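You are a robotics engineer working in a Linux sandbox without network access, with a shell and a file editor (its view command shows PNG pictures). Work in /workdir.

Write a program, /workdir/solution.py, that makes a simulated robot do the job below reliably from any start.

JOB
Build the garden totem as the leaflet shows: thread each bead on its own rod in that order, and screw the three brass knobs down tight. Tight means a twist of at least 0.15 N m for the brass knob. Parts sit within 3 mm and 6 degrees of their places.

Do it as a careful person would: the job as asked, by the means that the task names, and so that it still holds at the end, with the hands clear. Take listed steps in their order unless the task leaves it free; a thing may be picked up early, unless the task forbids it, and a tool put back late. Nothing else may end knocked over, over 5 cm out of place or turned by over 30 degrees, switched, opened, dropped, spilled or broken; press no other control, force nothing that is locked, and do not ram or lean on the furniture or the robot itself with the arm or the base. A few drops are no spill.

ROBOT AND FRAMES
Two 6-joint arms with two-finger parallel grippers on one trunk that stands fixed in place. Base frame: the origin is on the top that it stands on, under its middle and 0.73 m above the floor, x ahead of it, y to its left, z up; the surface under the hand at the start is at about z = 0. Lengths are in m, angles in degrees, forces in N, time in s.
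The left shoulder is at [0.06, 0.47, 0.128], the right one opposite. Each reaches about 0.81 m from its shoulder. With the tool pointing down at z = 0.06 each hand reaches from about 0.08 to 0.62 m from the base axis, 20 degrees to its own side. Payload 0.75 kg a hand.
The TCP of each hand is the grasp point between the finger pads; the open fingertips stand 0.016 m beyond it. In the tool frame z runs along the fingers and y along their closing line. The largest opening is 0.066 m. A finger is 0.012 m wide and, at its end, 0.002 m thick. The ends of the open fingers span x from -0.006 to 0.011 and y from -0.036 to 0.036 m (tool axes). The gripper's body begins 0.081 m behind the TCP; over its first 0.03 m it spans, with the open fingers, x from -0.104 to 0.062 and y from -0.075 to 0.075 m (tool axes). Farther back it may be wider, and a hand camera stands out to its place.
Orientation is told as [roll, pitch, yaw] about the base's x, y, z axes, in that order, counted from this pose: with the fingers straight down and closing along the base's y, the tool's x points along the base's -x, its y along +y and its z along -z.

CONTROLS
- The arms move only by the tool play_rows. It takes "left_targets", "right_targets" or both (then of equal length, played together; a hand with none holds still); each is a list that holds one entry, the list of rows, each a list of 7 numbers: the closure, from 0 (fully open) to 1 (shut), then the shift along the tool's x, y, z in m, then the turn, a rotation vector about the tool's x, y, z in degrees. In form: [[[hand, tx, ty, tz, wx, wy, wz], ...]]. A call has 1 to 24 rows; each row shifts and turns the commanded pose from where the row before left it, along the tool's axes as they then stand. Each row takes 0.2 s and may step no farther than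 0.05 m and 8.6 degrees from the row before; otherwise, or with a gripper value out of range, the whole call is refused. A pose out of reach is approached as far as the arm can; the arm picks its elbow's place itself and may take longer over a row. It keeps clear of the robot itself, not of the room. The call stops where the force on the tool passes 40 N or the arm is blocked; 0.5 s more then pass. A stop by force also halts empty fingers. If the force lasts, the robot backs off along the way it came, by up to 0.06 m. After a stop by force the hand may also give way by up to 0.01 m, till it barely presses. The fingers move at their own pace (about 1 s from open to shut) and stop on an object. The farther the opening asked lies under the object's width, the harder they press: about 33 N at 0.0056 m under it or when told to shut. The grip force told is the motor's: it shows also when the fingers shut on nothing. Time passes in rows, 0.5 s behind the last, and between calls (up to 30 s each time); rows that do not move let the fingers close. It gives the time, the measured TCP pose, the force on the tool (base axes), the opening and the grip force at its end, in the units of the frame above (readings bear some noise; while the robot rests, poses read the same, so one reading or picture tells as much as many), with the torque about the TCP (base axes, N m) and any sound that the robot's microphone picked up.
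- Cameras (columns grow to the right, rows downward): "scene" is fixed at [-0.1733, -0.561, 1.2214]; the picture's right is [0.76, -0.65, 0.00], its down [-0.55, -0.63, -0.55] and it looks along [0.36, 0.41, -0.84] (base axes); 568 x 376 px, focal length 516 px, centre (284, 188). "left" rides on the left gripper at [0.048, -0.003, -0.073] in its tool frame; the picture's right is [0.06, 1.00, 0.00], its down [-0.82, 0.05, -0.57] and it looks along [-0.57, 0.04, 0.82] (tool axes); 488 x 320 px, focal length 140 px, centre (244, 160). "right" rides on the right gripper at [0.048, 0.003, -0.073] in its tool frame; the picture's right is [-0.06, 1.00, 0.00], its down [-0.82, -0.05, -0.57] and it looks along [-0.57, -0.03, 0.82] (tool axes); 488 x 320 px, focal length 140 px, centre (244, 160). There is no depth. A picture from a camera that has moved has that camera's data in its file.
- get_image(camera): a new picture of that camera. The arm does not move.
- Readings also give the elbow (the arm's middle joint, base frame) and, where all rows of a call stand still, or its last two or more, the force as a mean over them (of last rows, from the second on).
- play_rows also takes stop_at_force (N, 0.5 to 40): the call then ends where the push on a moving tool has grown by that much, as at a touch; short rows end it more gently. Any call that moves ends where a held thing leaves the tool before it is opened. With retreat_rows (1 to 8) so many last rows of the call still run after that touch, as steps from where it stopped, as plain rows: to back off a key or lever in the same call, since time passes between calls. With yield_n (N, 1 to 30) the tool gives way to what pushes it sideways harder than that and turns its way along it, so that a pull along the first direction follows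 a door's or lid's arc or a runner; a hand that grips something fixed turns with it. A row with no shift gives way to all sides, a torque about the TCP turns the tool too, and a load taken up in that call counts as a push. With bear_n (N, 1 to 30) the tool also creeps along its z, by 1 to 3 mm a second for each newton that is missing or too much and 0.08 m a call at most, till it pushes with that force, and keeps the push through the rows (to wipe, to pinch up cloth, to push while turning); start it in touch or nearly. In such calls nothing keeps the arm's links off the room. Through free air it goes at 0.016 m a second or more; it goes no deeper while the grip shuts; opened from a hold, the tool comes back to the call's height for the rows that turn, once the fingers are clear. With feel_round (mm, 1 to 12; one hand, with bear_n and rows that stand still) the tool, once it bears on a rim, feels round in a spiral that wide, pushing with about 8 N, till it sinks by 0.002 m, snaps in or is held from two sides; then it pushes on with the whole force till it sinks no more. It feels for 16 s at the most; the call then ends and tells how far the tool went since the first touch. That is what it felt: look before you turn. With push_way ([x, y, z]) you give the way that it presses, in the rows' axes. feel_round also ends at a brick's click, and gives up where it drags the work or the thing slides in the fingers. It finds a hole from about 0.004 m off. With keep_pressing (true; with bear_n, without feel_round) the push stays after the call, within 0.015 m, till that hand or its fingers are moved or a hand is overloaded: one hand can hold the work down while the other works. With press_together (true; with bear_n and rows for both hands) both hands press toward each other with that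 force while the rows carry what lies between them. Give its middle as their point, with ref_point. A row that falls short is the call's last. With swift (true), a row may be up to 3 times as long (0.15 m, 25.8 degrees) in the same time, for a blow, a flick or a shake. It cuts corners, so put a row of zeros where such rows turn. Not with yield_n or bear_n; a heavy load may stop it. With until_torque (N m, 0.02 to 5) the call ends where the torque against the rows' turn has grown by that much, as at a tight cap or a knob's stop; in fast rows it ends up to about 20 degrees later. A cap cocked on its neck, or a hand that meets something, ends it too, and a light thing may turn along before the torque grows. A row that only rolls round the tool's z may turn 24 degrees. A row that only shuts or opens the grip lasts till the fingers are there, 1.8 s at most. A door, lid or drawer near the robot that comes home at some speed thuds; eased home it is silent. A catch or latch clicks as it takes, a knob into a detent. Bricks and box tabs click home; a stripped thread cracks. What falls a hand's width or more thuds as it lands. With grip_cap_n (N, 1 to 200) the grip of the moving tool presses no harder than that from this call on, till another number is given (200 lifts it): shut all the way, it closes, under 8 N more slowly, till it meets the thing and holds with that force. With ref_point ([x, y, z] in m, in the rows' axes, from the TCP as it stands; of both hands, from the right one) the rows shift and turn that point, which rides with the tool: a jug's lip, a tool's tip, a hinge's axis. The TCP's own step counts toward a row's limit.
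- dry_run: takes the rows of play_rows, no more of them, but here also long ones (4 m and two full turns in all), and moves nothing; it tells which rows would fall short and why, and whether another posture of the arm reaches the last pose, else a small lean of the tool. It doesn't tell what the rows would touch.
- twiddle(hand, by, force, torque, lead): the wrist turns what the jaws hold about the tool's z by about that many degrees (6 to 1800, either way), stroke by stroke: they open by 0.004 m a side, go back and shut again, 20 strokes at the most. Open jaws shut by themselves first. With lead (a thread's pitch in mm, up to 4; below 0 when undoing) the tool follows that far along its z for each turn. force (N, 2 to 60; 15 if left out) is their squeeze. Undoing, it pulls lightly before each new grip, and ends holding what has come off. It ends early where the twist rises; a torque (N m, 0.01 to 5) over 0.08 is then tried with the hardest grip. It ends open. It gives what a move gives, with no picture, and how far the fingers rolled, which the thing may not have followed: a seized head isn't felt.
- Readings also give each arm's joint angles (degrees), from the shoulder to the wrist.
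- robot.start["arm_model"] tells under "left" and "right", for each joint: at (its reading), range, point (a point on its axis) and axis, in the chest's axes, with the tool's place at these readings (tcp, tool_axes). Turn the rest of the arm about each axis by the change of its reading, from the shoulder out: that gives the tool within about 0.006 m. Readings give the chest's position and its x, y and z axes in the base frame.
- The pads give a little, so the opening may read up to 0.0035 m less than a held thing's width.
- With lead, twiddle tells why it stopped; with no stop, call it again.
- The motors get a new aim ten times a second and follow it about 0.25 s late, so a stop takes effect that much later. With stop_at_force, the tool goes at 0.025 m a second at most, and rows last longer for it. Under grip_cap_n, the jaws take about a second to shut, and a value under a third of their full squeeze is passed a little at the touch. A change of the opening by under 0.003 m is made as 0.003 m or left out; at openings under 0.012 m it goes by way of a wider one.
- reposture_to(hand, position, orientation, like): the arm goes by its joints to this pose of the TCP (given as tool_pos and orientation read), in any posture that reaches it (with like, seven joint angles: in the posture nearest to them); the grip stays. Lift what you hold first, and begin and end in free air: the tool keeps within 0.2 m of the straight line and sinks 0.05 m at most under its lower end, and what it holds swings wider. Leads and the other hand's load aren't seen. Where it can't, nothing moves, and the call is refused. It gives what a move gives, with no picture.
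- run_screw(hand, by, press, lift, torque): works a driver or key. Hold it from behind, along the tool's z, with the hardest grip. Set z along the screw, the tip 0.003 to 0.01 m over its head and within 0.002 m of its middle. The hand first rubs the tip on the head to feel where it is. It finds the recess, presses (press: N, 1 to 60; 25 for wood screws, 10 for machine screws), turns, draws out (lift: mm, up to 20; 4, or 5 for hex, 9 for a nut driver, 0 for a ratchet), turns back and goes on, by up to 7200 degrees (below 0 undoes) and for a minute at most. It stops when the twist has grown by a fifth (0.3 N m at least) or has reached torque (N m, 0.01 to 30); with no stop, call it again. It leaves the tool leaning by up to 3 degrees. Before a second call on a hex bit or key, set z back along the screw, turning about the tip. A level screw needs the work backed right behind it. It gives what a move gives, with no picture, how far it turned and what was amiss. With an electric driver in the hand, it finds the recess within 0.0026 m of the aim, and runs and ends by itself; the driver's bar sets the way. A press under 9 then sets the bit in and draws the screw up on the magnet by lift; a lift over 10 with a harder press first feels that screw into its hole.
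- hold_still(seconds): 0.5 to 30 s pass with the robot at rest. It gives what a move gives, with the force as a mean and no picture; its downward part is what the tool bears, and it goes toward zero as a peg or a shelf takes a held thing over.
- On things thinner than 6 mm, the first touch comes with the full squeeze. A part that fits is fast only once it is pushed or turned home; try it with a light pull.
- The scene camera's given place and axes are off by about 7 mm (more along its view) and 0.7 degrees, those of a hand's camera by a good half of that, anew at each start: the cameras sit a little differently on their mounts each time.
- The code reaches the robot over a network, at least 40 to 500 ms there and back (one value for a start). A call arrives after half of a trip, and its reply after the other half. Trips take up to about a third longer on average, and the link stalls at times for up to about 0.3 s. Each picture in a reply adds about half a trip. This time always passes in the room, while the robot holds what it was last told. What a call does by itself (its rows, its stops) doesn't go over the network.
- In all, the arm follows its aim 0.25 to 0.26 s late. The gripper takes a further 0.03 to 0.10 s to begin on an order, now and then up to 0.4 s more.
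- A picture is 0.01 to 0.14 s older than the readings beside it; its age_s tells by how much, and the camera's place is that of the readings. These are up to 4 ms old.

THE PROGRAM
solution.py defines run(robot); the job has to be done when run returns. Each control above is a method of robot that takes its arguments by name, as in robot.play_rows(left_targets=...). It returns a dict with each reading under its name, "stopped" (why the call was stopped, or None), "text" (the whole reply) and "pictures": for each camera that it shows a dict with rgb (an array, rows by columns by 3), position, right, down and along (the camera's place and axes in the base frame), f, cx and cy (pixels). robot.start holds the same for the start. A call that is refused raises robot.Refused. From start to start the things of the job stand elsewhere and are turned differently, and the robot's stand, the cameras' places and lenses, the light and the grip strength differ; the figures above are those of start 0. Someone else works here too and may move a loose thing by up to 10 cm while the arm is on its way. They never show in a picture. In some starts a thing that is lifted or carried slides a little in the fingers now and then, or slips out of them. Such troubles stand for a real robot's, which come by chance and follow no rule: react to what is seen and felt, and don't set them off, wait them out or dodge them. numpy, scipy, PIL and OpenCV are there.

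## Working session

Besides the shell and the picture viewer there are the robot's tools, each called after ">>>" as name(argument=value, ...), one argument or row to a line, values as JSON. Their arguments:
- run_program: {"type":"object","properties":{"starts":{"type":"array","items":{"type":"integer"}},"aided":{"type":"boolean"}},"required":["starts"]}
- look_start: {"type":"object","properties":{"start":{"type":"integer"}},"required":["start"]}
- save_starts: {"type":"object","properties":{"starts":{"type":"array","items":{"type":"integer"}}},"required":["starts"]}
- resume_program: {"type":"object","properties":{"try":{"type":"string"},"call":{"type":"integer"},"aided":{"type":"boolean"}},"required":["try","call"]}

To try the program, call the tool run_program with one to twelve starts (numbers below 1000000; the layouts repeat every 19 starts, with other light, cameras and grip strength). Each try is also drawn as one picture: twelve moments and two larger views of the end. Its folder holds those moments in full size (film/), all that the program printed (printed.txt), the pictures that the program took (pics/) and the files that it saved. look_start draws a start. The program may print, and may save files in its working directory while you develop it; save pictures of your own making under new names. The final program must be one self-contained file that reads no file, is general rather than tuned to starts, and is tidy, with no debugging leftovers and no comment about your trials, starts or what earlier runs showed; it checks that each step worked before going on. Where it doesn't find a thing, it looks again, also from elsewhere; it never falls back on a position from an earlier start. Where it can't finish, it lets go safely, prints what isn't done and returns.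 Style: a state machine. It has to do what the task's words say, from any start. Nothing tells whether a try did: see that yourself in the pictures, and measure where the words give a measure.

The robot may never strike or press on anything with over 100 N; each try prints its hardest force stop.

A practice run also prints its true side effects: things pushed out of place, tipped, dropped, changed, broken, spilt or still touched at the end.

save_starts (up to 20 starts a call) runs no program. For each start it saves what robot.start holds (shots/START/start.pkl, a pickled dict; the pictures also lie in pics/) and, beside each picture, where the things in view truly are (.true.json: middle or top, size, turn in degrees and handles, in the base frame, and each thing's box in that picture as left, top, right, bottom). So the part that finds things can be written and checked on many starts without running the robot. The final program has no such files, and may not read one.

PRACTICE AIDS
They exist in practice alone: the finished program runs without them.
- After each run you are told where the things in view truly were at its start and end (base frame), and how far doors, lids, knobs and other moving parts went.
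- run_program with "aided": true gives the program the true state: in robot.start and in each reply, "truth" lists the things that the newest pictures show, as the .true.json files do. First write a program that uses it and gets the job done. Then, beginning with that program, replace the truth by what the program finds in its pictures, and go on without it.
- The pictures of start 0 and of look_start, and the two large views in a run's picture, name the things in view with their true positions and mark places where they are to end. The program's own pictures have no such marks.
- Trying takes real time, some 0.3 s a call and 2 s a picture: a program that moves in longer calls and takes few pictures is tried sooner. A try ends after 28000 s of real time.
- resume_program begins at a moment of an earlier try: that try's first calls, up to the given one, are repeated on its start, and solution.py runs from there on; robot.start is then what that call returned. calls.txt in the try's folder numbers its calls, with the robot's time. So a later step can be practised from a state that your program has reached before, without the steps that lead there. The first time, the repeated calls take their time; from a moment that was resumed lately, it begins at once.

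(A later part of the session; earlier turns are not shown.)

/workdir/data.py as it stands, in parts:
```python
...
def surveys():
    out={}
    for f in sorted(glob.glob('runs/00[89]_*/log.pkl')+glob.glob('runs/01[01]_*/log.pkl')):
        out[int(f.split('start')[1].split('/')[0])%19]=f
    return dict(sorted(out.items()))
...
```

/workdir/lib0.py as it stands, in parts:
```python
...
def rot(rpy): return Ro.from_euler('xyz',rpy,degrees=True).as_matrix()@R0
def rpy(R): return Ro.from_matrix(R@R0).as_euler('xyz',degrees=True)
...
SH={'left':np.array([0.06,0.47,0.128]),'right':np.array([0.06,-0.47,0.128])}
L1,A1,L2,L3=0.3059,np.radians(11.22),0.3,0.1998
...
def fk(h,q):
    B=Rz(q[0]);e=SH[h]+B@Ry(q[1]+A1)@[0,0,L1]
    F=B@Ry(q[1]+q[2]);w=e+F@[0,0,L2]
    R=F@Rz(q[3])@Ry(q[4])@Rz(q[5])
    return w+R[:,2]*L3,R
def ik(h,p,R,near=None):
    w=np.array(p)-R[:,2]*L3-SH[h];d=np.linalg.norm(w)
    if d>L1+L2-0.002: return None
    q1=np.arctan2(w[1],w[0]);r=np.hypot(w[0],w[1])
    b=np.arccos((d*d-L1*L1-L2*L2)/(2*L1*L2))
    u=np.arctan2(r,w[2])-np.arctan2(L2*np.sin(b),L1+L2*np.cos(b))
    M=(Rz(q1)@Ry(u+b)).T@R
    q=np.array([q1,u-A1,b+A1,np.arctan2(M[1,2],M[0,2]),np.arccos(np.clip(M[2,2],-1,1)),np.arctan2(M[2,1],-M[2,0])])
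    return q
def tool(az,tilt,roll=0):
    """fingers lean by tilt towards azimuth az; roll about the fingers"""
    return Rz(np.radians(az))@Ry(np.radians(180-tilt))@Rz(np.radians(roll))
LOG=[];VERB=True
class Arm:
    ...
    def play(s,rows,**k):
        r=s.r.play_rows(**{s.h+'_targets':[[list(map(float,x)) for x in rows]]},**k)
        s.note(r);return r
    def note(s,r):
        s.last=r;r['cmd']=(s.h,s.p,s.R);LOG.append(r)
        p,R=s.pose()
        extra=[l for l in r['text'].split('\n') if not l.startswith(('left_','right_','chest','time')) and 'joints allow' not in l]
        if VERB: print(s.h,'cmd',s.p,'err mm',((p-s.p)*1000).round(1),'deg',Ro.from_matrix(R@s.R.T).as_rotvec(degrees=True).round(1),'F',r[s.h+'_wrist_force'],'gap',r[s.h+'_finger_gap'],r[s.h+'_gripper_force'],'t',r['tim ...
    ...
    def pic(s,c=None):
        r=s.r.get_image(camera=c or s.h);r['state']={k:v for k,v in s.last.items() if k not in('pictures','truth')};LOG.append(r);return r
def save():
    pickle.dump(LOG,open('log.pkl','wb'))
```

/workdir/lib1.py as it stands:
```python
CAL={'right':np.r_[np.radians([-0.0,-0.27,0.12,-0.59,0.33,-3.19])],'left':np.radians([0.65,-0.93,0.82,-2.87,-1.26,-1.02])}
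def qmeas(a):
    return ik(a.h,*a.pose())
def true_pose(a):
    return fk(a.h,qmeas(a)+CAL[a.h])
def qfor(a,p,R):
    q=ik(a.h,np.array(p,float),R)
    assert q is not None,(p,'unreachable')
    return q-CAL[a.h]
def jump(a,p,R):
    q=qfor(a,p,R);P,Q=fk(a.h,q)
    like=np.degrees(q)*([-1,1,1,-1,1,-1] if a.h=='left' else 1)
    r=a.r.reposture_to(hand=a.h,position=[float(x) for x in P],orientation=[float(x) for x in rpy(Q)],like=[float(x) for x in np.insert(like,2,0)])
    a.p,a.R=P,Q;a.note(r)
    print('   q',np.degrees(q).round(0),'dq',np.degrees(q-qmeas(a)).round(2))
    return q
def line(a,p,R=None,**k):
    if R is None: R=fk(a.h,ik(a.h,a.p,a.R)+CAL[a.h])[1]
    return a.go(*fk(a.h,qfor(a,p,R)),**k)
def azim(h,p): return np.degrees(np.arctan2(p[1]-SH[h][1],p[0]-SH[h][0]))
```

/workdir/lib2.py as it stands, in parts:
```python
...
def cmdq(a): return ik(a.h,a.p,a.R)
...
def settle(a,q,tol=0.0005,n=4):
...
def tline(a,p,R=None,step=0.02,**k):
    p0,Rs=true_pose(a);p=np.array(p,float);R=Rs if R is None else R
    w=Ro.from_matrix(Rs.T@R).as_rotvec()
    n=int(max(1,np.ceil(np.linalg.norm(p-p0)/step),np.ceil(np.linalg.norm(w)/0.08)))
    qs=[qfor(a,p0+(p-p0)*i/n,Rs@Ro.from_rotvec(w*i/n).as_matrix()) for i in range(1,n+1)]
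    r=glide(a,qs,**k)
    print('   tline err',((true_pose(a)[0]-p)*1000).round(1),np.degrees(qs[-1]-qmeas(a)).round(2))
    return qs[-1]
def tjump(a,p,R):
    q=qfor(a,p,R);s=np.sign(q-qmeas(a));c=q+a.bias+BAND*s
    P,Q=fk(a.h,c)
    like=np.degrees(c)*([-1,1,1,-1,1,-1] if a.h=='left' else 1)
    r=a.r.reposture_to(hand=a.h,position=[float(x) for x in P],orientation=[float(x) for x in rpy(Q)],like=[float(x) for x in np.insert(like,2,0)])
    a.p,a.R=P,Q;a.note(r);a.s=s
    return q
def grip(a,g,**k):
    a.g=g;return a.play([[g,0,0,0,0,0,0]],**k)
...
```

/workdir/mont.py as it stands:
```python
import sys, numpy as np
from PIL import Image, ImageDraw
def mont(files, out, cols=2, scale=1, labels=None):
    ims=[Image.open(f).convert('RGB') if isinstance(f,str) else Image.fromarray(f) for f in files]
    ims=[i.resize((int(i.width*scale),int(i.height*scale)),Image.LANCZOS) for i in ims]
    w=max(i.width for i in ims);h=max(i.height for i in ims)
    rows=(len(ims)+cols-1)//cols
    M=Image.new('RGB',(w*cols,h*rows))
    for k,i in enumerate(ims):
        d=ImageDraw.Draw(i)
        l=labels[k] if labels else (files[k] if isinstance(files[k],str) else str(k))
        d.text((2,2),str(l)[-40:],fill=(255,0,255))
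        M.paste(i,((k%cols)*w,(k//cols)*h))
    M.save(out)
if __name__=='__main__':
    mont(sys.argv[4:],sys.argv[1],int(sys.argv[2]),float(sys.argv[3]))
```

View /workdir/v/a.png

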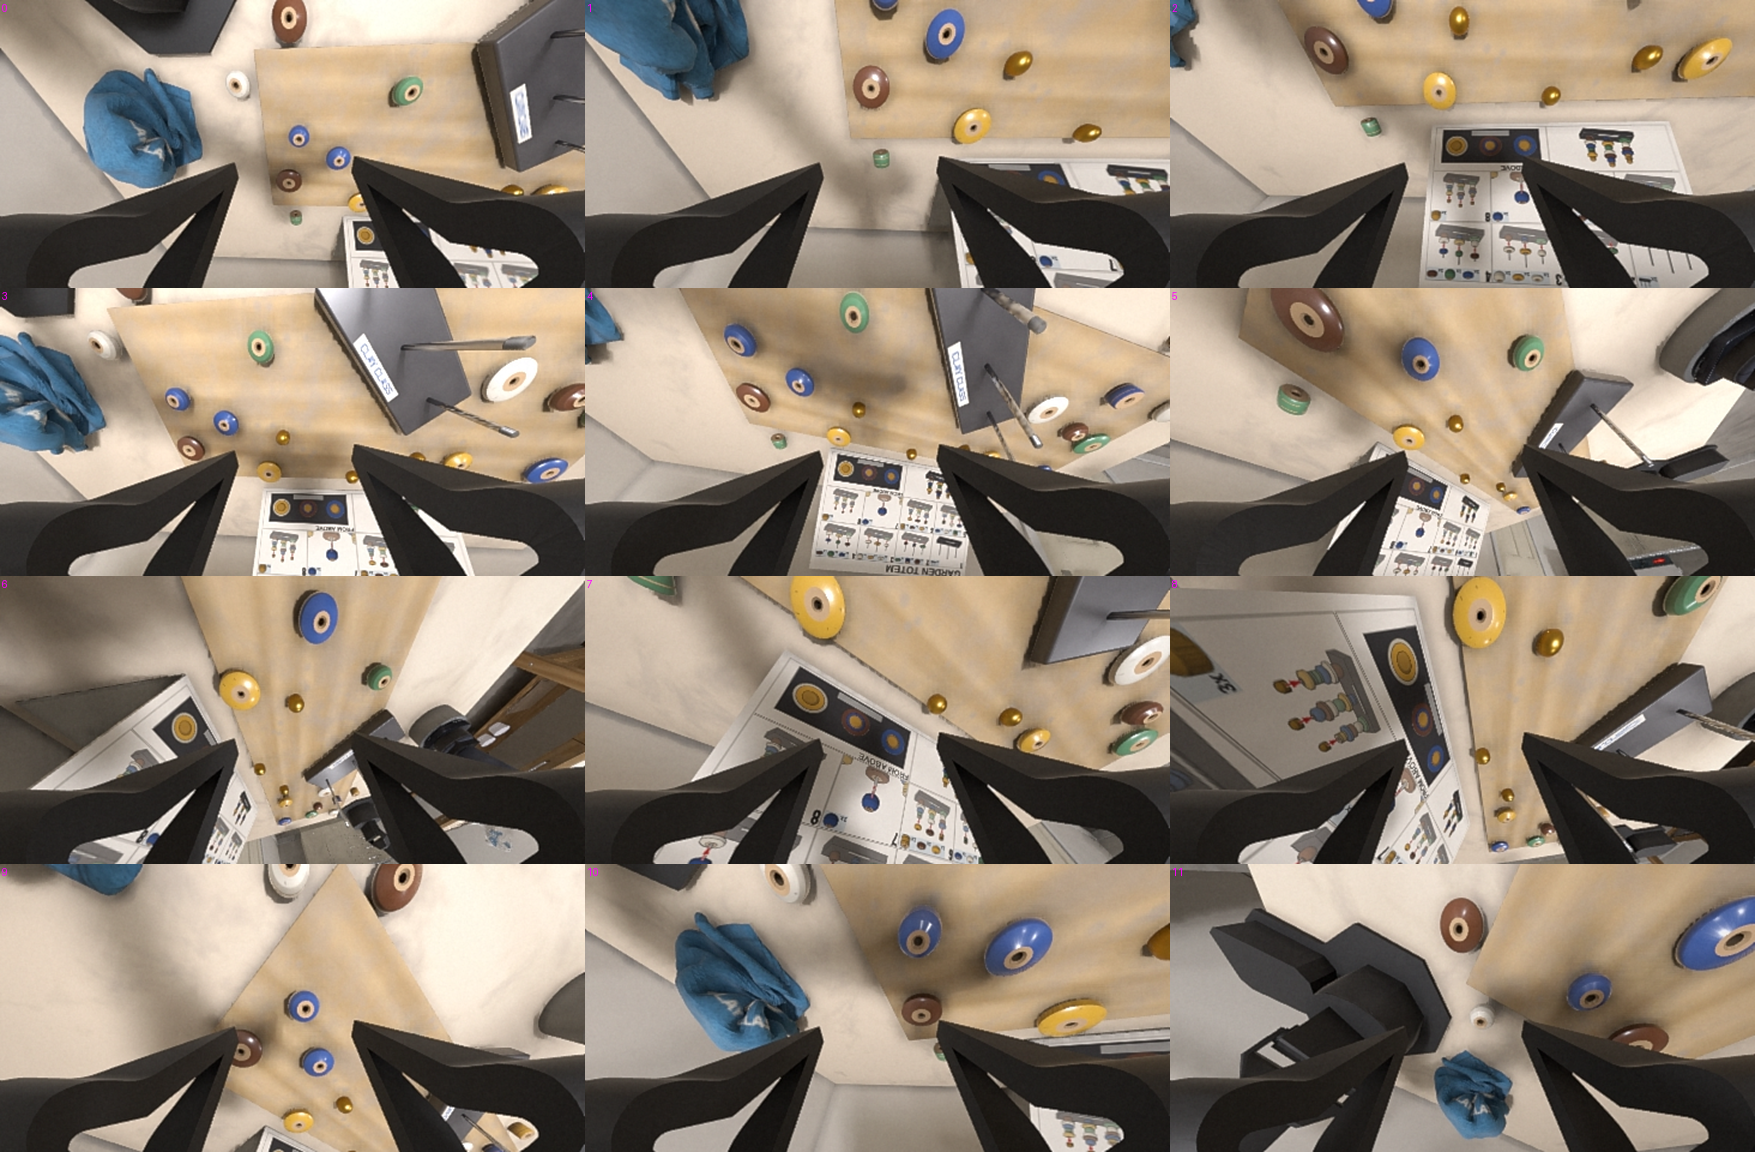

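```bash
cd /workdir && cat > fric.py <<'E'
from lib0 import *
from data import *
for n,f in list(surveys().items())[:8]:
    L=pickle.load(open(f,'rb'))
    for h in ['left','right']:
        Q=[];C=[]
        for r in L[1:]:
            if 'cmd' in r and r['cmd'][0]==h:
                q=ik(h,np.array(r[h+'_tool_pos']),rot(r[h+'_orientation']));c=ik(h,*r['cmd'][1:])
                if q is not None and c is not None: Q.append(q);C.append(c)
        Q=np.array(Q);C=np.array(C);d=np.degrees(np.diff(C,axis=0));lag=np.degrees(C-Q)[1:];Q=Q[1:]
        o=''
        for j in range(6):
            m=abs(d[:,j])>3
            u=np.sin(Q[:,1]+A1);fo=np.sin(Q[:,1]+Q[:,2])
            cols=[np.sign(d[:,j]),np.ones(len(d))]+([u] if j==1 else [])
            A=np.stack(cols,1)[m];x=np.linalg.lstsq(A,lag[m,j],rcond=None)[0]
            o+=f" |{' '.join('%.2f'%v for v in x)} s{(A@x-lag[m,j]).std():.2f}"
        print(n,h[0],o)
E
python3 fric.py
```

```text
1 l  |1.05 -2.27 s4.40 |2.51 -2.30 -6.73 s3.48 |2.39 2.49 s5.12 |3.09 5.04 s5.41 |1.21 -8.91 s6.28 |2.70 8.00 s7.36
1 r  |0.96 2.48 s4.32 |2.20 -1.86 -5.58 s3.48 |2.71 1.58 s5.11 |2.95 -5.40 s5.38 |0.51 -7.94 s6.60 |2.45 -7.90 s7.30
2 l  |1.07 -2.29 s4.30 |2.44 -2.21 -6.26 s3.37 |2.66 2.28 s5.04 |3.12 4.87 s5.43 |1.40 -9.15 s6.37 |2.64 8.08 s7.45
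2 r  |1.00 2.47 s4.22 |2.25 -2.04 -6.24 s3.31 |2.51 2.28 s4.94 |3.01 -5.36 s5.32 |0.39 -8.14 s6.50 |2.62 -7.60 s7.22
3 l  |1.05 -2.12 s4.43 |2.44 -2.37 -6.76 s3.36 |2.40 2.70 s5.01 |3.00 4.97 s5.50 |1.15 -9.15 s6.36 |2.56 8.16 s7.43
3 r  |0.95 2.47 s4.30 |2.42 -1.97 -6.23 s3.37 |2.76 2.19 s5.08 |3.06 -5.41 s5.33 |0.36 -8.18 s6.79 |2.55 -7.80 s7.26
4 l  |1.08 -2.38 s4.37 |2.41 -2.16 -6.38 s3.40 |2.49 2.23 s5.11 |3.08 5.12 s5.39 |1.30 -9.04 s6.38 |2.52 7.86 s7.46
4 r  |0.94 2.44 s4.29 |2.43 -1.85 -6.20 s3.37 |2.67 2.09 s5.10 |3.02 -5.22 s5.41 |0.43 -8.07 s6.70 |2.43 -7.88 s7.42
5 l  |1.09 -2.15 s4.29 |2.42 -2.36 -6.71 s3.45 |2.27 2.54 s4.94 |2.97 4.80 s5.33 |1.21 -8.92 s6.22 |2.58 7.96 s7.23
5 r  |0.99 2.69 s4.12 |2.25 -1.86 -5.90 s3.28 |2.51 1.95 s4.95 |3.08 -5.28 s5.32 |0.42 -7.92 s6.44 |2.36 -7.52 s7.27
6 l  |1.00 -2.35 s4.34 |2.28 -2.48 -6.30 s3.31 |2.35 2.35 s4.97 |3.07 4.98 s5.52 |1.11 -9.05 s6.18 |2.69 7.98 s7.37
6 r  |0.79 1.87 s4.59 |2.48 -2.45 -7.08 s3.60 |2.21 2.56 s5.24 |3.06 -4.50 s5.61 |1.14 -9.33 s6.45 |4.07 -9.11 s7.01
7 l  |1.16 -2.38 s4.28 |2.33 -2.34 -6.67 s3.35 |2.45 2.55 s4.96 |3.05 5.16 s5.48 |1.23 -9.07 s6.18 |2.60 7.86 s7.48
7 r  |0.95 2.48 s4.21 |2.31 -1.77 -6.24 s3.45 |2.41 1.99 s5.08 |2.96 -5.04 s5.26 |0.30 -8.04 s6.57 |2.46 -7.66 s7.25
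9 l  |1.02 -2.35 s4.26 |2.24 -2.15 -6.27 s3.48 |2.47 2.25 s5.16 |3.02 5.16 s5.41 |1.25 -9.11 s6.40 |2.59 7.97 s7.42
9 r  |1.05 2.40 s4.35 |2.33 -1.89 -6.32 s3.52 |2.52 2.11 s5.32 |3.12 -5.39 s5.51 |0.45 -8.28 s6.85 |2.56 -8.04 s7.55
```

```bash
cd /workdir && python3 - <<'E'
from lib0 import *
L=pickle.load(open('runs/009_start30/log.pkl','rb'))
for r in L[1:]:
    if 'cmd' in r and r['cmd'][0]=='right':
        h='right';q=ik(h,np.array(r[h+'_tool_pos']),rot(r[h+'_orientation']));c=ik(h,*r['cmd'][1:])
        print(r['time'],np.degrees(c).round(0),np.degrees(c-q).round(1),r['stopped'],[l[:150] for l in r['text'].split('\n') if not l.startswith(('left_','right_','chest','time')) and 'joints allow' not in l][:2])
E
```

```text
3.8 [ -0. -13.  96.   0.  97.   0.] [ 0.2 -0.8 -0.7  0.   0.4  0.2] None []
5.1 [  6. -30. 112.  -0.  98.   6.] [ 0.3 -0.4  0.2 -0.1  0.3  0.5] None []
38.9 [ 47. -24. 113.  -0.  91.  47.] [-0.5  0.7  0.1  0.5 -0.1 -0.3] None []
41.1 [27.  2. 87. -0. 91. 27.] [-0.3  0.6 -0.6  0.5  0.3 -0.1] None []
43.3 [ 48.  25.  49.  -6. 101.  47.] [-0.3  0.1 -0.4  0.8  0.1  0. ] None []
45.3 [ 62.  13.  67.  -0. 100.  62.] [-0.3 -2.  -0.   0.9 -0.  -0.3] None []
47.3 [ 88. -16. 108. -31.  71.  64.] [ 11.1 -15.   18.4 -13.  -13.5   0.4] None ["right hand out of reach, approached as far as the arm can: row 5 (row 5: the arm would meet the robot's body; short by 0.013 m and 7.0 degrees)"]
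50.1 [ 38. -24. 120.  22.  55. -40.] [ -0.9  -5.3   4.2   6.   -8.5 -23.3] None []
52.3 [ 31.   8.  79.  24.  86. -74.] [  5.6  -2.7  -4.6  -1.1  -2.9 -12.8] None []
55.1 [52. 27. 47. -1. 86.  2.] [ 8.9 -8.7  4.  -4.7 -8.6 -8.5] None []
57.7 [ 47.  33.  38.   6.  95. -52.] [ 8.4 -5.7 -2.5 -4.2 -4.7 -9.7] None []
60.5 [ 30. -13. 118.   5.  67. -32.] [  0.7  -1.9  -0.7  -1.3 -12.  -15.6] None []
63.8 [ 56. -20. 133. -38.  58.  84.] [ -0.6  -5.6   6.7 -13.4 -18.7  -2.8] None []
66.4 [ 50. -25. 132. -10.  75. 103.] [ -1.8  -5.6   5.8 -10.3 -15.6 -13.2] None []
69.2 [  6. -30. 112.   0.  98.   6.] [ -5.3  -1.9   2.4   0.4 -16.7 -21.1] None []
```

```bash
cd /workdir && sed -i 's/    if d>L1+L2-0.002: return None/    if d>L1+L2+0.004: return None/; s/b=np.arccos((d\*d-L1\*L1-L2\*L2)\/(2\*L1\*L2))/b=np.arccos(min(1,(d*d-L1*L1-L2*L2)\/(2*L1*L2)))/' lib0.py && cat > exp5.py <<'E'
def arms(robot):
    L=Arm(robot,'left');A=Arm(robot,'right')
    L.bias=np.radians([0,-0.5,-0.2,0,-0.2,0]);A.bias=np.radians([0,-1.1,-0.25,0,-0.25,0])
    return L,A
def kn(r):
    print('     truth',[(t['name'][:5],*t['centre'],t['yaw'],t['tilt']) for t in r.get('truth',[]) if 'knob' in t['name'] or 'base' in t['name']])
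def probe(a,p,R):
    P,Q=a.p,a.R
    row=[0,*(Q.T@(p-P)),*Ro.from_matrix(Q.T@R).as_rotvec(degrees=True)]
    r=a.r.dry_run(**{a.h+'_targets':[[list(map(float,row))]]})
    return r
def run(robot):
    global VERB
    L,A=arms(robot);VERB=False
    tjump(L,[0.25,0.42,0.26],rot([0,0,0]))
    tjump(A,[0.30,-0.2,0.26],tool(0,0))
    r=probe(A,np.array([0.17,-0.14,0.26]),tool(30,35));print({k:v for k,v in r.items() if k!='truth'})
    for z in(0.03,0.24):
      for az,t in((0,0),(90,0),(30,35),(90,35)):
        o=''
        for x in(0.10,0.15,0.2):
            for y in(-0.3,-0.2,-0.1,0):
                r=probe(A,np.array([x,y,z]),tool(az,t));o+='B' if 'body' in r['text'] else 'x' if 'short' in r['text'] and 'short by' in r['text'] else '.'
            o+=' '
        print(z,az,t,o)
    VERB=True
    K=np.array([0.474,-0.055,0.030]);R=tool(95,0)
    tjump(A,[0.42,-0.13,0.2],R)
    tjump(A,K+[-0.005,-0.005,0.07],R);kn(A.pic())
    q=tline(A,K+[0,0,0.03],R);settle(A,q,n=2);A.pic()
    q=tline(A,K,R,step=0.01);settle(A,q,n=2);A.pic()
    grip(A,1,grip_cap_n=15);A.pic()
    tline(A,K+[-0.01,-0.01,0.06],R);kn(A.pic())
    VERB=False
    tjump(A,[0.38,-0.14,0.24],R)
    rod=np.array([0.311,-0.065,0.169]);R=tool(58,0)
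    Q=tool(-90,75);c=rod+np.array([-0.07,0.14,0.06])
    tjump(A,rod+[0,0,0.06],R)
    VERB=True
    q=tline(A,rod+[0,0,0.026],R,step=0.01);settle(A,q,n=2);kn(A.pic())
    r=A.play([[1,0,0,0,0,0,0]]*8,bear_n=3);kn(A.pic());print(true_pose(A)[0])
    for i in range(4):
        r=robot.twiddle(hand='right',by=720,lead=1,torque=0.25);A.note(r);kn(A.pic());print(true_pose(A)[0],r['right_torque'])
    save()
E
cat lib0.py lib1.py lib2.py exp5.py > solution.py
```

```text
(no output)
```

>>> run_program(
  starts=[3],
  aided=true,
)

```text
start 3: the program ran to its end; ended at 129 s after 130 calls; force stops 0; side effects: none; picture: runs/011_start3/film.png
truly, at the start (base frame, m): totem base middle [0.31, 0.015, 0.101], turned -90.0 degrees; disc bead middle [0.35, 0.349, 0.021], turned 90.0 degrees; round bead middle [0.222, -0.265, 0.026], turned 70.0 degrees; tapered bead middle [0.287, -0.238, 0.024], turned 175.0 degrees; disc bead middle [0.506, 0.302, 0.015], turned -99.0 degrees; barrel bead middle [0.187, 0.27, 0.015], turned 90.0 degrees; barrel bead middle [0.26, 0.267, 0.025], turned 90.0 degrees; disc bead middle [0.423, 0.027, 0.021], turned -132.0 degrees; round bead middle [0.26, -0.155, 0.026], turned 90.0 degrees; tapered bead middle [0.259, 0.333, 0.024], turned 46.0 degrees; disc bead middle [0.426, -0.275, 0.021], turned 57.0 degrees; round bead middle [0.34, -0.361, 0.026], turned 179.0 degrees; round bead middle [0.35, 0.267, 0.026], turned 90.0 degrees; disc bead middle [0.412, 0.256, 0.021], turned 0.0 degrees; tapered bead middle [0.395, -0.382, 0.014], turned 2.0 degrees; barrel bead middle [0.341, -0.165, 0.025], turned -146.0 degrees
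truly, at the end (base frame, m): totem base middle [0.311, 0.014, 0.101], turned -90.0 degrees; disc bead middle [0.35, 0.349, 0.021], turned 90.0 degrees; round bead middle [0.222, -0.265, 0.026], turned 70.0 degrees; tapered bead middle [0.287, -0.238, 0.024], turned 175.0 degrees; disc bead middle [0.506, 0.302, 0.015], turned -99.0 degrees; barrel bead middle [0.187, 0.27, 0.015], turned 90.0 degrees; barrel bead middle [0.26, 0.267, 0.025], turned 90.0 degrees; disc bead middle [0.423, 0.027, 0.021], turned -132.0 degrees; round bead middle [0.26, -0.155, 0.026], turned 90.0 degrees; tapered bead middle [0.259, 0.333, 0.024], turned 46.0 degrees; round bead middle [0.35, 0.267, 0.026], turned 90.0 degrees; disc bead middle [0.412, 0.256, 0.021], turned 0.0 degrees; tapered bead middle [0.395, -0.382, 0.014], turned 2.0 degrees; barrel bead middle [0.341, -0.165, 0.025], turned -146.0 degrees; tapered bead middle [0.44, 0.185, 0.024], turned 90.0 degrees; brass knob middle [0.517, 0.011, 0.012], turned 160.0 degrees
9 -0.0641  0.2078] err mm [  0.9   2.2 -21.7] deg [-2.4  1.5  0.3] F [4.1, 5.9, 1.4] gap 0.0245 12.4 t 47.4 None []
   tline err [ 0.6  0.5 -7.3] [-0.04 -0.63 -0.39  0.16  0.36 -0.07]
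   settle 0 [-0.04 -0.63 -0.39  0.16  0.36 -0.07] [-0.6 -0.4  7.3]
right cmd [ 0.3105 -0.0638  0.2194] err mm [  0.9   0.6 -26.9] deg [-3.   1.5 -0.3] F [0.5, -0.4, -2.7] gap 0.0245 12.8 t 48.5 None []
   settle 1 [ 0.13  0.08 -0.29  0.1   0.27 -0.  ] [-1.2  0.9  0.9]
right cmd [ 0.309  -0.0591  0.2015] err mm [ 0.7 -2.4 -6.4] deg [-0.9  0.3  0.1] F [-3.0, -4.9, -3.1] gap 0.0245 12.3 t 49.6 None []
     truth [('totem', 0.31, 0.015, 0.101, -90.0, 0), ('brass', 0.517, 0.011, 0.012, 160.0, 125)]
right cmd [ 0.309  -0.0591  0.2015] err mm [  2.7   1.4 -18.2] deg [-0.1 -0.1  0. ] F [4.3, 6.0, 11.9] gap 0.0245 12.1 t 52.3 None []
     truth [('totem', 0.31, 0.015, 0.101, -90.0, 0), ('brass', 0.517, 0.011, 0.012, 160.0, 125)]
[ 0.3125 -0.0603  0.1849]
right cmd [ 0.309  -0.0591  0.2015] err mm [ 0.4 -0.8  1.8] deg [  -0.3    2.3 -171.6] F [-1.2, -0.4, -0.3] gap 0.0 25.5 t 120.5 the grip shut on nothing ['fingers rolled: 151.0', 'strokes: 3', 'stopped: the grip shut on nothing']
     truth [('totem', 0.311, 0.014, 0.101, -90.0, 0), ('brass', 0.517, 0.011, 0.012, 160.0, 125)]
[ 0.3102 -0.0626  0.2049] [0.09, -0.03, 0.02]
right cmd [ 0.309  -0.0591  0.2015] err mm [ 0.5 -0.9  1.9] deg [  -0.3    2.3 -171.7] F [0.4, -0.6, -1.2] gap 0.0 26.3 t 123.1 the jaws are shut, and hold nothing ['fingers rolled: 0.0', 'strokes: 0', 'stopped: the jaws are shut, and hold nothing']
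     truth [('totem', 0.311, 0.014, 0.101, -90.0, 0), ('brass', 0.517, 0.011, 0.012, 160.0, 125)]
[ 0.3103 -0.0627  0.205 ] [0.04, -0.02, 0.0]
right cmd [ 0.309  -0.0591  0.2015] err mm [ 0.6 -0.9  1.9] deg [  -0.3    2.3 -171.7] F [-1.0, -0.3, -1.4] gap 0.0 25.6 t 125.6 the jaws are shut, and hold nothing ['fingers rolled: 0.0', 'strokes: 0', 'stopped: the jaws are shut, and hold nothing']
     truth [('totem', 0.311, 0.014, 0.101, -90.0, 0), ('brass', 0.517, 0.011, 0.012, 160.0, 125)]
[ 0.3104 -0.0627  0.205 ] [0.05, -0.02, -0.01]
right cmd [ 0.309  -0.0591  0.2015] err mm [ 0.6 -1.   1.9] deg [  -0.3    2.3 -171.7] F [-0.1, -1.3, -0.5] gap 0.0 25.8 t 128.2 the jaws are shut, and hold nothing ['fingers rolled: 0.0', 'strokes: 0', 'stopped: the jaws are shut, and hold nothing']
     truth [('totem', 0.311, 0.014, 0.101, -90.0, 0), ('brass', 0.517, 0.011, 0.012, 160.0, 125)]
[ 0.3104 -0.0628  0.205 ] [0.05, -0.01, -0.04]
```

```bash
cd /workdir && cut -c1-230 runs/011_start3/printed.txt | head -38; ls runs/011_start3/pics; python3 - <<'E'
import pickle
from mont import mont
L=pickle.load(open('/workdir/runs/011_start3/log.pkl','rb'))
P=[r['pictures']['right']['rgb'] for r in L if 'right' in r.get('pictures',{})]
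mont([p[40:240,120:370] for p in P[:8]],'/workdir/v/a.png',4,1.8)
E
```

```text
{'stopped': None, 'text': "right hand would fall short: row 1 (row 1: the arm would meet the robot's body; short by 0.036 m and 12.0 degrees; no clear posture reaches the last pose from here; it does with the tool turned by [-15.0
0.03 0 0 .BBB ...B .... 
0.03 90 0 .BBB ...B .... 
0.03 30 35 BBBB BBBB .BBB 
0.03 90 35 B.BB B... .... 
0.24 0 0 .BBB ...B .... 
0.24 90 0 .BBB ...B .... 
0.24 30 35 BBBB BBBB .BBB 
0.24 90 35 ..BB .... .... 
right cmd [ 0.422  -0.1267  0.2049] err mm [-2.9  0.  -7.1] deg [-0.7  0.6 -0.3] F [-6.8, -5.3, -3.1] gap 0.0659 0.1 t 26.8 None []
right cmd [ 0.4689 -0.0553  0.1048] err mm [-0.7 -2.4 -8.8] deg [-0.6  0.9  0.1] F [-6.8, -6.6, -2.1] gap 0.0659 0.0 t 28.4 None []
     truth [('totem', 0.31, 0.015, 0.101, -90.0, 0), ('brass', 0.517, 0.011, 0.012, 160.0, 125)]
right cmd [ 0.4747 -0.0524  0.0586] err mm [-1.7 -1.  -4.2] deg [-0.3  0.4 -0. ] F [1.7, 0.8, 2.4] gap 0.0659 0.0 t 30.0 None []
   tline err [-0.4 -0.7 -3.5] [-0.03  0.59 -1.82  0.16  1.18 -0.07]
   settle 0 [-0.03  0.59 -1.82  0.16  1.18 -0.07] [0.4 0.7 3.5]
right cmd [ 0.4757 -0.0523  0.0589] err mm [-2.8 -1.  -9.6] deg [-0.9  0.6 -0.2] F [-7.5, -8.7, -1.2] gap 0.0659 0.1 t 31.1 None []
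   settle 1 [-0.01 -0.53 -0.6   0.04  0.51 -0.05] [0.5 0.6 8.6]
right cmd [ 0.4757 -0.0492  0.0856] err mm [ -2.4  -3.1 -33.4] deg [-2.3  2.2 -0.1] F [8.6, 8.8, -0.5] gap 0.0659 0.1 t 32.2 None []
right cmd [ 0.4765 -0.0506  0.0461] err mm [ -3.   -2.5 -17.3] deg [-1.4  1.6  0.2] F [7.3, 6.1, 7.1] gap 0.0659 0.1 t 34.0 None []
   tline err [ 0.2 -0.3  0.9] [ 0.    0.1  -0.03  0.09 -0.06 -0.09]
   settle 0 [ 0.    0.1  -0.03  0.09 -0.06 -0.09] [-0.2  0.3 -0.9]
right cmd [ 0.4753 -0.0498  0.0318] err mm [-1.9 -3.1 -3. ] deg [-0.7  0.4  0.1] F [-4.6, -6.3, 5.4] gap 0.0659 0.0 t 35.1 None []
   settle 1 [ 0.01  0.67 -1.13  0.    0.82  0.42] [-0.1  0.1 -0.9]
right cmd [ 0.4748 -0.0512  0.0281] err mm [-1.3 -1.4  0.5] deg [-0.2  0.3  0.7] F [-9.6, -9.4, 6.1] gap 0.0659 0.1 t 36.2 None []
right cmd [ 0.4748 -0.0512  0.0281] err mm [-0.7  0.2  0.7] deg [-0.   0.1  0.2] F [1.3, 0.9, 11.2] gap 0.0245 12.3 t 40.2 None []
right cmd [ 0.4658 -0.0603  0.112 ] err mm [ -2.6  -2.  -34.7] deg [-2.3  2.4 -0. ] F [2.8, 3.3, -1.9] gap 0.0245 12.3 t 42.3 None []
   tline err [ -0.3   0.3 -10.6] [-0.03 -0.62 -0.85 -0.03  0.92  0.23]
     truth [('totem', 0.31, 0.015, 0.101, -90.0, 0), ('brass', 0.517, 0.011, 0.012, 160.0, 125)]
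right cmd [ 0.3099 -0.0641  0.2078] err mm [  0.9   2.2 -21.7] deg [-2.4  1.5  0.3] F [4.1, 5.9, 1.4] gap 0.0245 12.4 t 47.4 None []
   tline err [ 0.6  0.5 -7.3] [-0.04 -0.63 -0.39  0.16  0.36 -0.07]
   settle 0 [-0.04 -0.63 -0.39  0.16  0.36 -0.07] [-0.6 -0.4  7.3]
right cmd [ 0.3105 -0.0638  0.2194] err mm [  0.9   0.6 -26.9] deg [-3.   1.5 -0.3] F [0.5, -0.4, -2.7] gap 0.0245 12.8 t 48.5 None []
   settle 1 [ 0.13  0.08 -0.29  0.1   0.27 -0.  ] [-1.2  0.9  0.9]
right cmd [ 0.309  -0.0591  0.2015] err mm [ 0.7 -2.4 -6.4] deg [-0.9  0.3  0.1] F [-3.0, -4.9, -3.1] gap 0.0245 12.3 t 49.6 None []
     truth [('totem', 0.31, 0.015, 0.101, -90.0, 0), ('brass', 0.517, 0.011, 0.012, 160.0, 125)]
right cmd [ 0.309  -0.0591  0.2015] err mm [  2.7   1.4 -18.2] deg [-0.1 -0.1  0. ] F [4.3, 6.0, 11.9] gap 0.0245 12.1 t 52.3 None []
     truth [('totem', 0.31, 0.015, 0.101, -90.0, 0), ('brass', 0.517, 0.011, 0.012, 160.0, 125)]
[ 0.3125 -0.0603  0.1849]
000_left.json
000_left.png
000_right.json
000_right.png
000_scene.json
000_scene.png
107_right.json
107_right.png
112_right.json
112_right.png
116_right.json
116_right.png
119_right.json
119_right.png
121_right.json
121_right.png
128_right.json
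128_right.png
131_right.json
131_right.png
134_right.json
134_right.png
136_right.json
136_right.png
138_right.json
138_right.png
141_right.json
141_right.png
```

View /workdir/v/a.png

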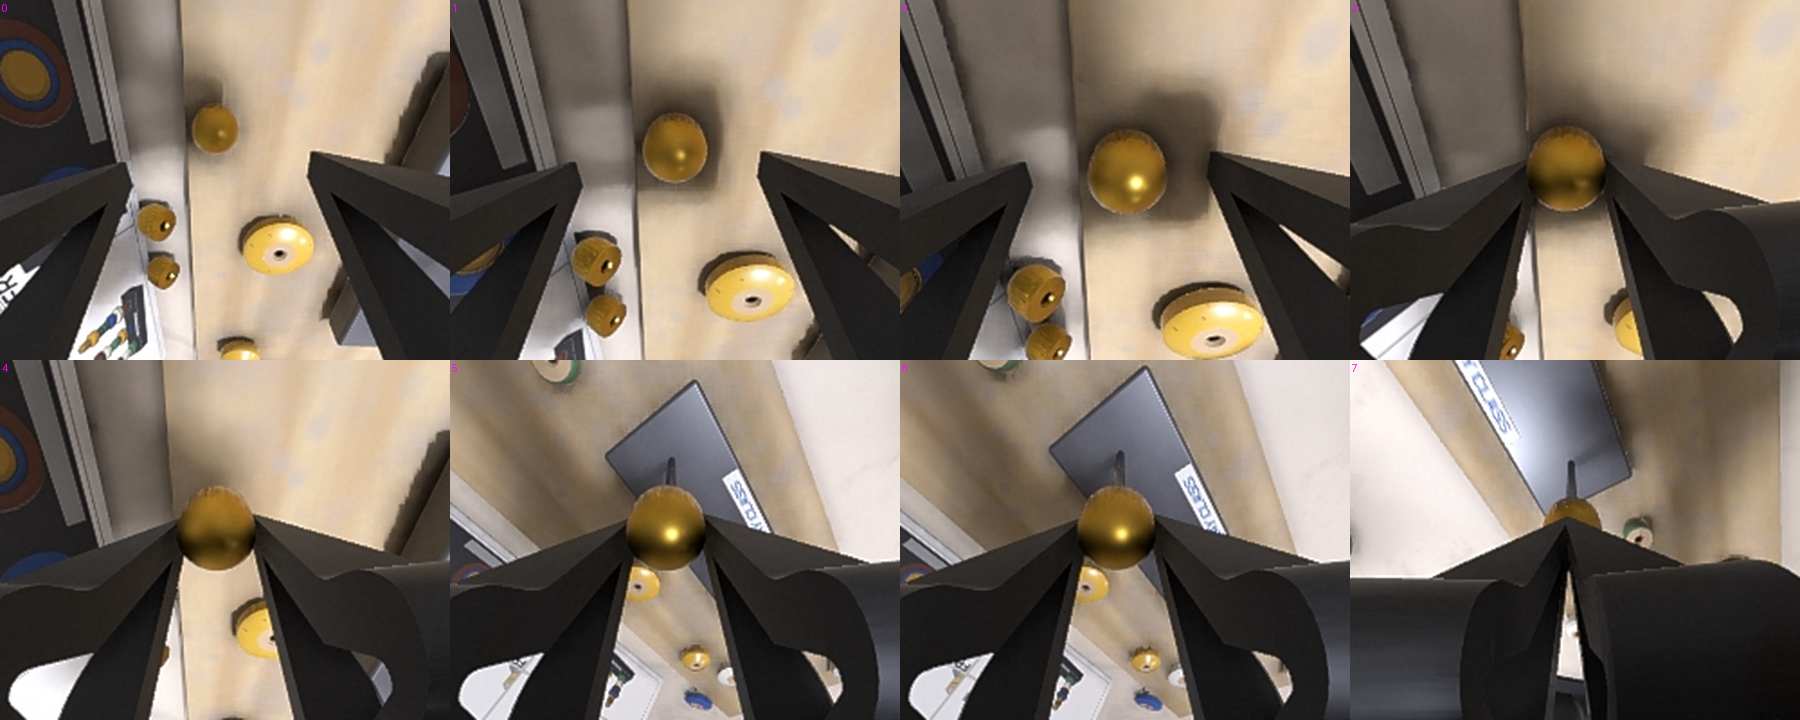

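```bash
cd /workdir && cat > exp6.py <<'E'
VIEWS=[((0.22,0.30,0.23),0,0,0),((0.39,0.30,0.23),0,0,0),((0.40,0.12,0.26),0,8,0),((0.26,0.10,0.26),0,0,0),
((0.24,0.14,0.26),35,25,0),((0.28,0.22,0.23),70,35,0),((0.38,0.18,0.25),105,25,0),((0.40,0.04,0.26),50,20,0),((0.38,0.06,0.25),70,15,-30),
((0.32,0.30,0.16),60,10,0),((0.30,0.30,0.15),-10,35,0),((0.22,0.33,0.14),-50,10,0)]
def qgo(a,q,hold=1):
    q0=cmdq(a)
    n=1
    while True:
        P=[fk(a.h,q0+(q-q0)*i/n) for i in range(n+1)]
        if all(np.linalg.norm(P[i][0]-P[i+1][0])<0.045 and Ro.from_matrix(P[i][1].T@P[i+1][1]).magnitude()<0.14 for i in range(n)): break
        n+=1
    a.run(P[1:]+[P[-1]]*hold)
def sync(a,q):
    P,Q=fk(a.h,q)
    like=np.degrees(q)*([-1,1,1,-1,1,-1] if a.h=='left' else 1)
    r=a.r.reposture_to(hand=a.h,position=[float(x) for x in P],orientation=[float(x) for x in rpy(Q)],like=[float(x) for x in np.insert(like,2,0)])
    a.p,a.R=P,Q;a.note(r)
def run(robot):
    L=Arm(robot,'left');A=Arm(robot,'right')
    LOG.append(robot.start)
    rng=np.random.default_rng(0)
    for a,s in((L,1),(A,-1)):
        qgo(a,ik(a.h,(a.p+0.15*(SH[a.h]-a.p))*[1,1,0]+[0,0,0.27],a.R))
        sync(a,ik(a.h,[0.26,0.45*s,0.26],tool(0,0)))
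    for a,s in((L,1),(A,-1)):
        for p,az,t,roll in VIEWS:
            q=ik(a.h,np.array(p)*[1,s,1],tool(-s*az,t,-s*roll))
            qgo(a,q);a.pic()
            if 'reach' in a.last['text']: print('reach',p);sync(a,q)
        for p,az,t in [((0.25,0.35,0.15),20,0),((0.45,0.38,0.12),20,10),((0.40,0.22,0.2),50,30),((0.33,0.05,0.29),55,10),((0.33,-0.08,0.29),60,40)]:
            q=ik(a.h,np.array(p)*[1,s,1],tool(-s*az,t));qgo(a,q)
            for k in range(10):
                d=rng.choice([-1,1],6)*np.radians([1.5,2.2,2.2,1.5,1.5,1.5])*rng.choice([1,1,0.6])
                qgo(a,q+d,hold=k%2)
                if 'reach' in a.last['text']: print('reach',p);sync(a,q)
            r=robot.hold_still(seconds=3);a.note(r)
        qgo(a,ik(a.h,[0.26,0.45*s,0.28],tool(0,0)))
    A.pic('scene')
    save()
E
(cat lib0.py; echo; echo VERB=False; cat lib1.py lib2.py exp6.py) > solution.py; python3 -c "
import solution"; sed -i "s/runs\/01\[01\]_/runs\/01[02]_/" data.py
```

```text
(no output)
```

>>> run_program(
  starts=[19,27,36],
  aided=true,
)

```text
start 19: the program ran to its end; ended at 278 s after 175 calls; force stops 0; side effects: none; picture: runs/012_start19/film.png
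truly, at the start (base frame, m): totem base middle [0.285, 0.023, 0.101], turned 35.0 degrees; disc bead middle [0.35, 0.349, 0.021], turned 90.0 degrees; round bead middle [0.237, -0.252, 0.026], turned -128.0 degrees; tapered bead middle [0.237, -0.386, 0.012], turned 77.0 degrees; disc bead middle [0.469, 0.267, 0.021], turned 86.0 degrees; barrel bead middle [0.193, 0.289, 0.018], turned -10.0 degrees; barrel bead middle [0.284, 0.233, 0.025], turned -95.0 degrees; disc bead middle [0.478, -0.151, 0.021], turned 4.0 degrees; round bead middle [0.295, -0.173, 0.026], turned -4.0 degrees; tapered bead middle [0.255, 0.302, 0.024], turned -101.0 degrees; disc bead middle [0.496, -0.241, 0.018], turned -74.0 degrees; round bead middle [0.421, -0.35, 0.026], turned -24.0 degrees; round bead middle [0.35, 0.267, 0.026], turned 90.0 degrees; disc bead middle [0.442, 0.386, 0.021], turned 93.0 degrees; tapered bead middle [0.343, -0.327, 0.024], turned -17.0 degrees; barrel bead middle [0.418, -0.297, 0.025], turned -87.0 degrees
truly, at the end (base frame, m): totem base middle [0.285, 0.023, 0.101], turned 35.0 degrees; disc bead middle [0.35, 0.349, 0.021], turned 90.0 degrees; round bead middle [0.237, -0.252, 0.026], turned -128.0 degrees; tapered bead middle [0.237, -0.386, 0.012], turned 77.0 degrees; disc bead middle [0.469, 0.267, 0.021], turned 86.0 degrees; barrel bead middle [0.193, 0.289, 0.018], turned -10.0 degrees; barrel bead middle [0.284, 0.233, 0.025], turned -95.0 degrees; disc bead middle [0.478, -0.151, 0.021], turned 4.0 degrees; round bead middle [0.295, -0.173, 0.026], turned -4.0 degrees; tapered bead middle [0.255, 0.302, 0.024], turned -101.0 degrees; disc bead middle [0.496, -0.241, 0.018], turned -74.0 degrees; round bead middle [0.421,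 -0.35, 0.026], turned -24.0 degrees; round bead middle [0.35, 0.267, 0.026], turned 90.0 degrees; disc bead middle [0.442, 0.386, 0.021], turned 93.0 degrees; tapered bead middle [0.343, -0.327, 0.024], turned -17.0 degrees; barrel bead middle [0.418, -0.297, 0.025], turned -87.0 degrees

start 27: the program ran to its end; ended at 211 s after 175 calls; force stops 0; side effects: none; picture: runs/012_start27/film.png
truly, at the start (base frame, m): totem base middle [0.31, 0.065, 0.101], turned -90.0 degrees; disc bead middle [0.314, 0.388, 0.021], turned -144.0 degrees; round bead middle [0.169, -0.202, 0.014], turned 170.0 degrees; tapered bead middle [0.183, -0.315, 0.012], turned 138.0 degrees; disc bead middle [0.456, 0.37, 0.021], turned -53.0 degrees; barrel bead middle [0.212, 0.198, 0.025], turned -24.0 degrees; barrel bead middle [0.218, 0.347, 0.025], turned 3.0 degrees; disc bead middle [0.41, -0.083, 0.021], turned -25.0 degrees; round bead middle [0.26, -0.105, 0.026], turned 90.0 degrees; tapered bead middle [0.226, 0.423, 0.024], turned 150.0 degrees; disc bead middle [0.327, -0.309, 0.021], turned -14.0 degrees; round bead middle [0.318, -0.126, 0.026], turned 175.0 degrees; round bead middle [0.35, 0.317, 0.026], turned 90.0 degrees; disc bead middle [0.35, 0.235, 0.021], turned 90.0 degrees; tapered bead middle [0.436, -0.261, 0.024], turned 88.0 degrees; barrel bead middle [0.364, -0.195, 0.025], turned -114.0 degrees
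truly, at the end (base frame, m): totem base middle [0.31, 0.065, 0.101], turned -90.0 degrees; disc bead middle [0.314, 0.388, 0.021], turned -144.0 degrees; round bead middle [0.169, -0.202, 0.014], turned 170.0 degrees; tapered bead middle [0.183, -0.315, 0.012], turned 138.0 degrees; disc bead middle [0.456, 0.37, 0.021], turned -53.0 degrees; barrel bead middle [0.212, 0.198, 0.025], turned -24.0 degrees; barrel bead middle [0.218, 0.347, 0.025], turned 3.0 degrees; disc bead middle [0.41, -0.083, 0.021], turned -25.0 degrees; round bead middle [0.26, -0.105, 0.026], turned 90.0 degrees; tapered bead middle [0.226, 0.423, 0.024], turned 150.0 degrees; disc bead middle [0.327, -0.309, 0.021], turned -14.0 degrees; round bead middle [0.318, -0.126, 0.026], turned 175.0 degrees; round bead middle [0.35, 0.317, 0.026], turned 90.0 degrees; disc bead middle [0.35, 0.235, 0.021], turned 90.0 degrees; tapered bead middle [0.436, -0.261, 0.024], turned 88.0 degrees; barrel bead middle [0.364, -0.195, 0.025], turned -114.0 degrees

start 36: the program ran to its end; ended at 268 s after 175 calls; force stops 0; side effects: none; picture: runs/012_start36/film.png
truly, at the start (base frame, m): totem base middle [0.282, 0.09, 0.1], turned -167.0 degrees; disc bead middle [0.35, 0.399, 0.021], turned 90.0 degrees; round bead middle [0.184, -0.321, 0.014], turned -105.0 degrees; tapered bead middle [0.189, -0.254, 0.012], turned -150.0 degrees; disc bead middle [0.428, 0.376, 0.021], turned 56.0 degrees; barrel bead middle [0.245, 0.284, 0.025], turned -19.0 degrees; disc bead middle [0.44, -0.105, 0.021], turned 90.0 degrees; round bead middle [0.26, -0.105, 0.026], turned 90.0 degrees; tapered bead middle [0.271, 0.426, 0.024], turned -4.0 degrees; disc bead middle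 [0.425, -0.222, 0.021], turned -6.0 degrees; round bead middle [0.344, -0.239, 0.026], turned -43.0 degrees; round bead middle [0.34, 0.333, 0.026], turned 131.0 degrees; disc bead middle [0.302, 0.217, 0.021], turned -13.0 degrees; tapered bead middle [0.34, -0.122, 0.024], turned -10.0 degrees; barrel bead middle [0.384, -0.309, 0.025], turned -57.0 degrees; tapered bead middle [0.479, 0.271, 0.024], turned 64.0 degrees
truly, at the end (base frame, m): totem base middle [0.282, 0.09, 0.1], turned -167.0 degrees; disc bead middle [0.35, 0.399, 0.021], turned 90.0 degrees; round bead middle [0.184, -0.321, 0.014], turned -105.0 degrees; tapered bead middle [0.189, -0.254, 0.012], turned -150.0 degrees; disc bead middle [0.428, 0.376, 0.021], turned 56.0 degrees; barrel bead middle [0.245, 0.284, 0.025], turned -19.0 degrees; disc bead middle [0.44, -0.105, 0.021], turned 90.0 degrees; round bead middle [0.26, -0.105, 0.026], turned 90.0 degrees; tapered bead middle [0.271, 0.426, 0.024], turned -4.0 degrees; disc bead middle [0.425, -0.222, 0.021], turned -6.0 degrees; round bead middle [0.344, -0.239, 0.026], turned -43.0 degrees; round bead middle [0.34, 0.333, 0.026], turned 131.0 degrees; disc bead middle [0.302, 0.217, 0.021], turned -13.0 degrees; tapered bead middle [0.34, -0.122, 0.024], turned -10.0 degrees; barrel bead middle [0.384, -0.309, 0.025], turned -57.0 degrees; brass knob middle [0.503, 0.103, 0.016], turned 28.0 degrees
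```

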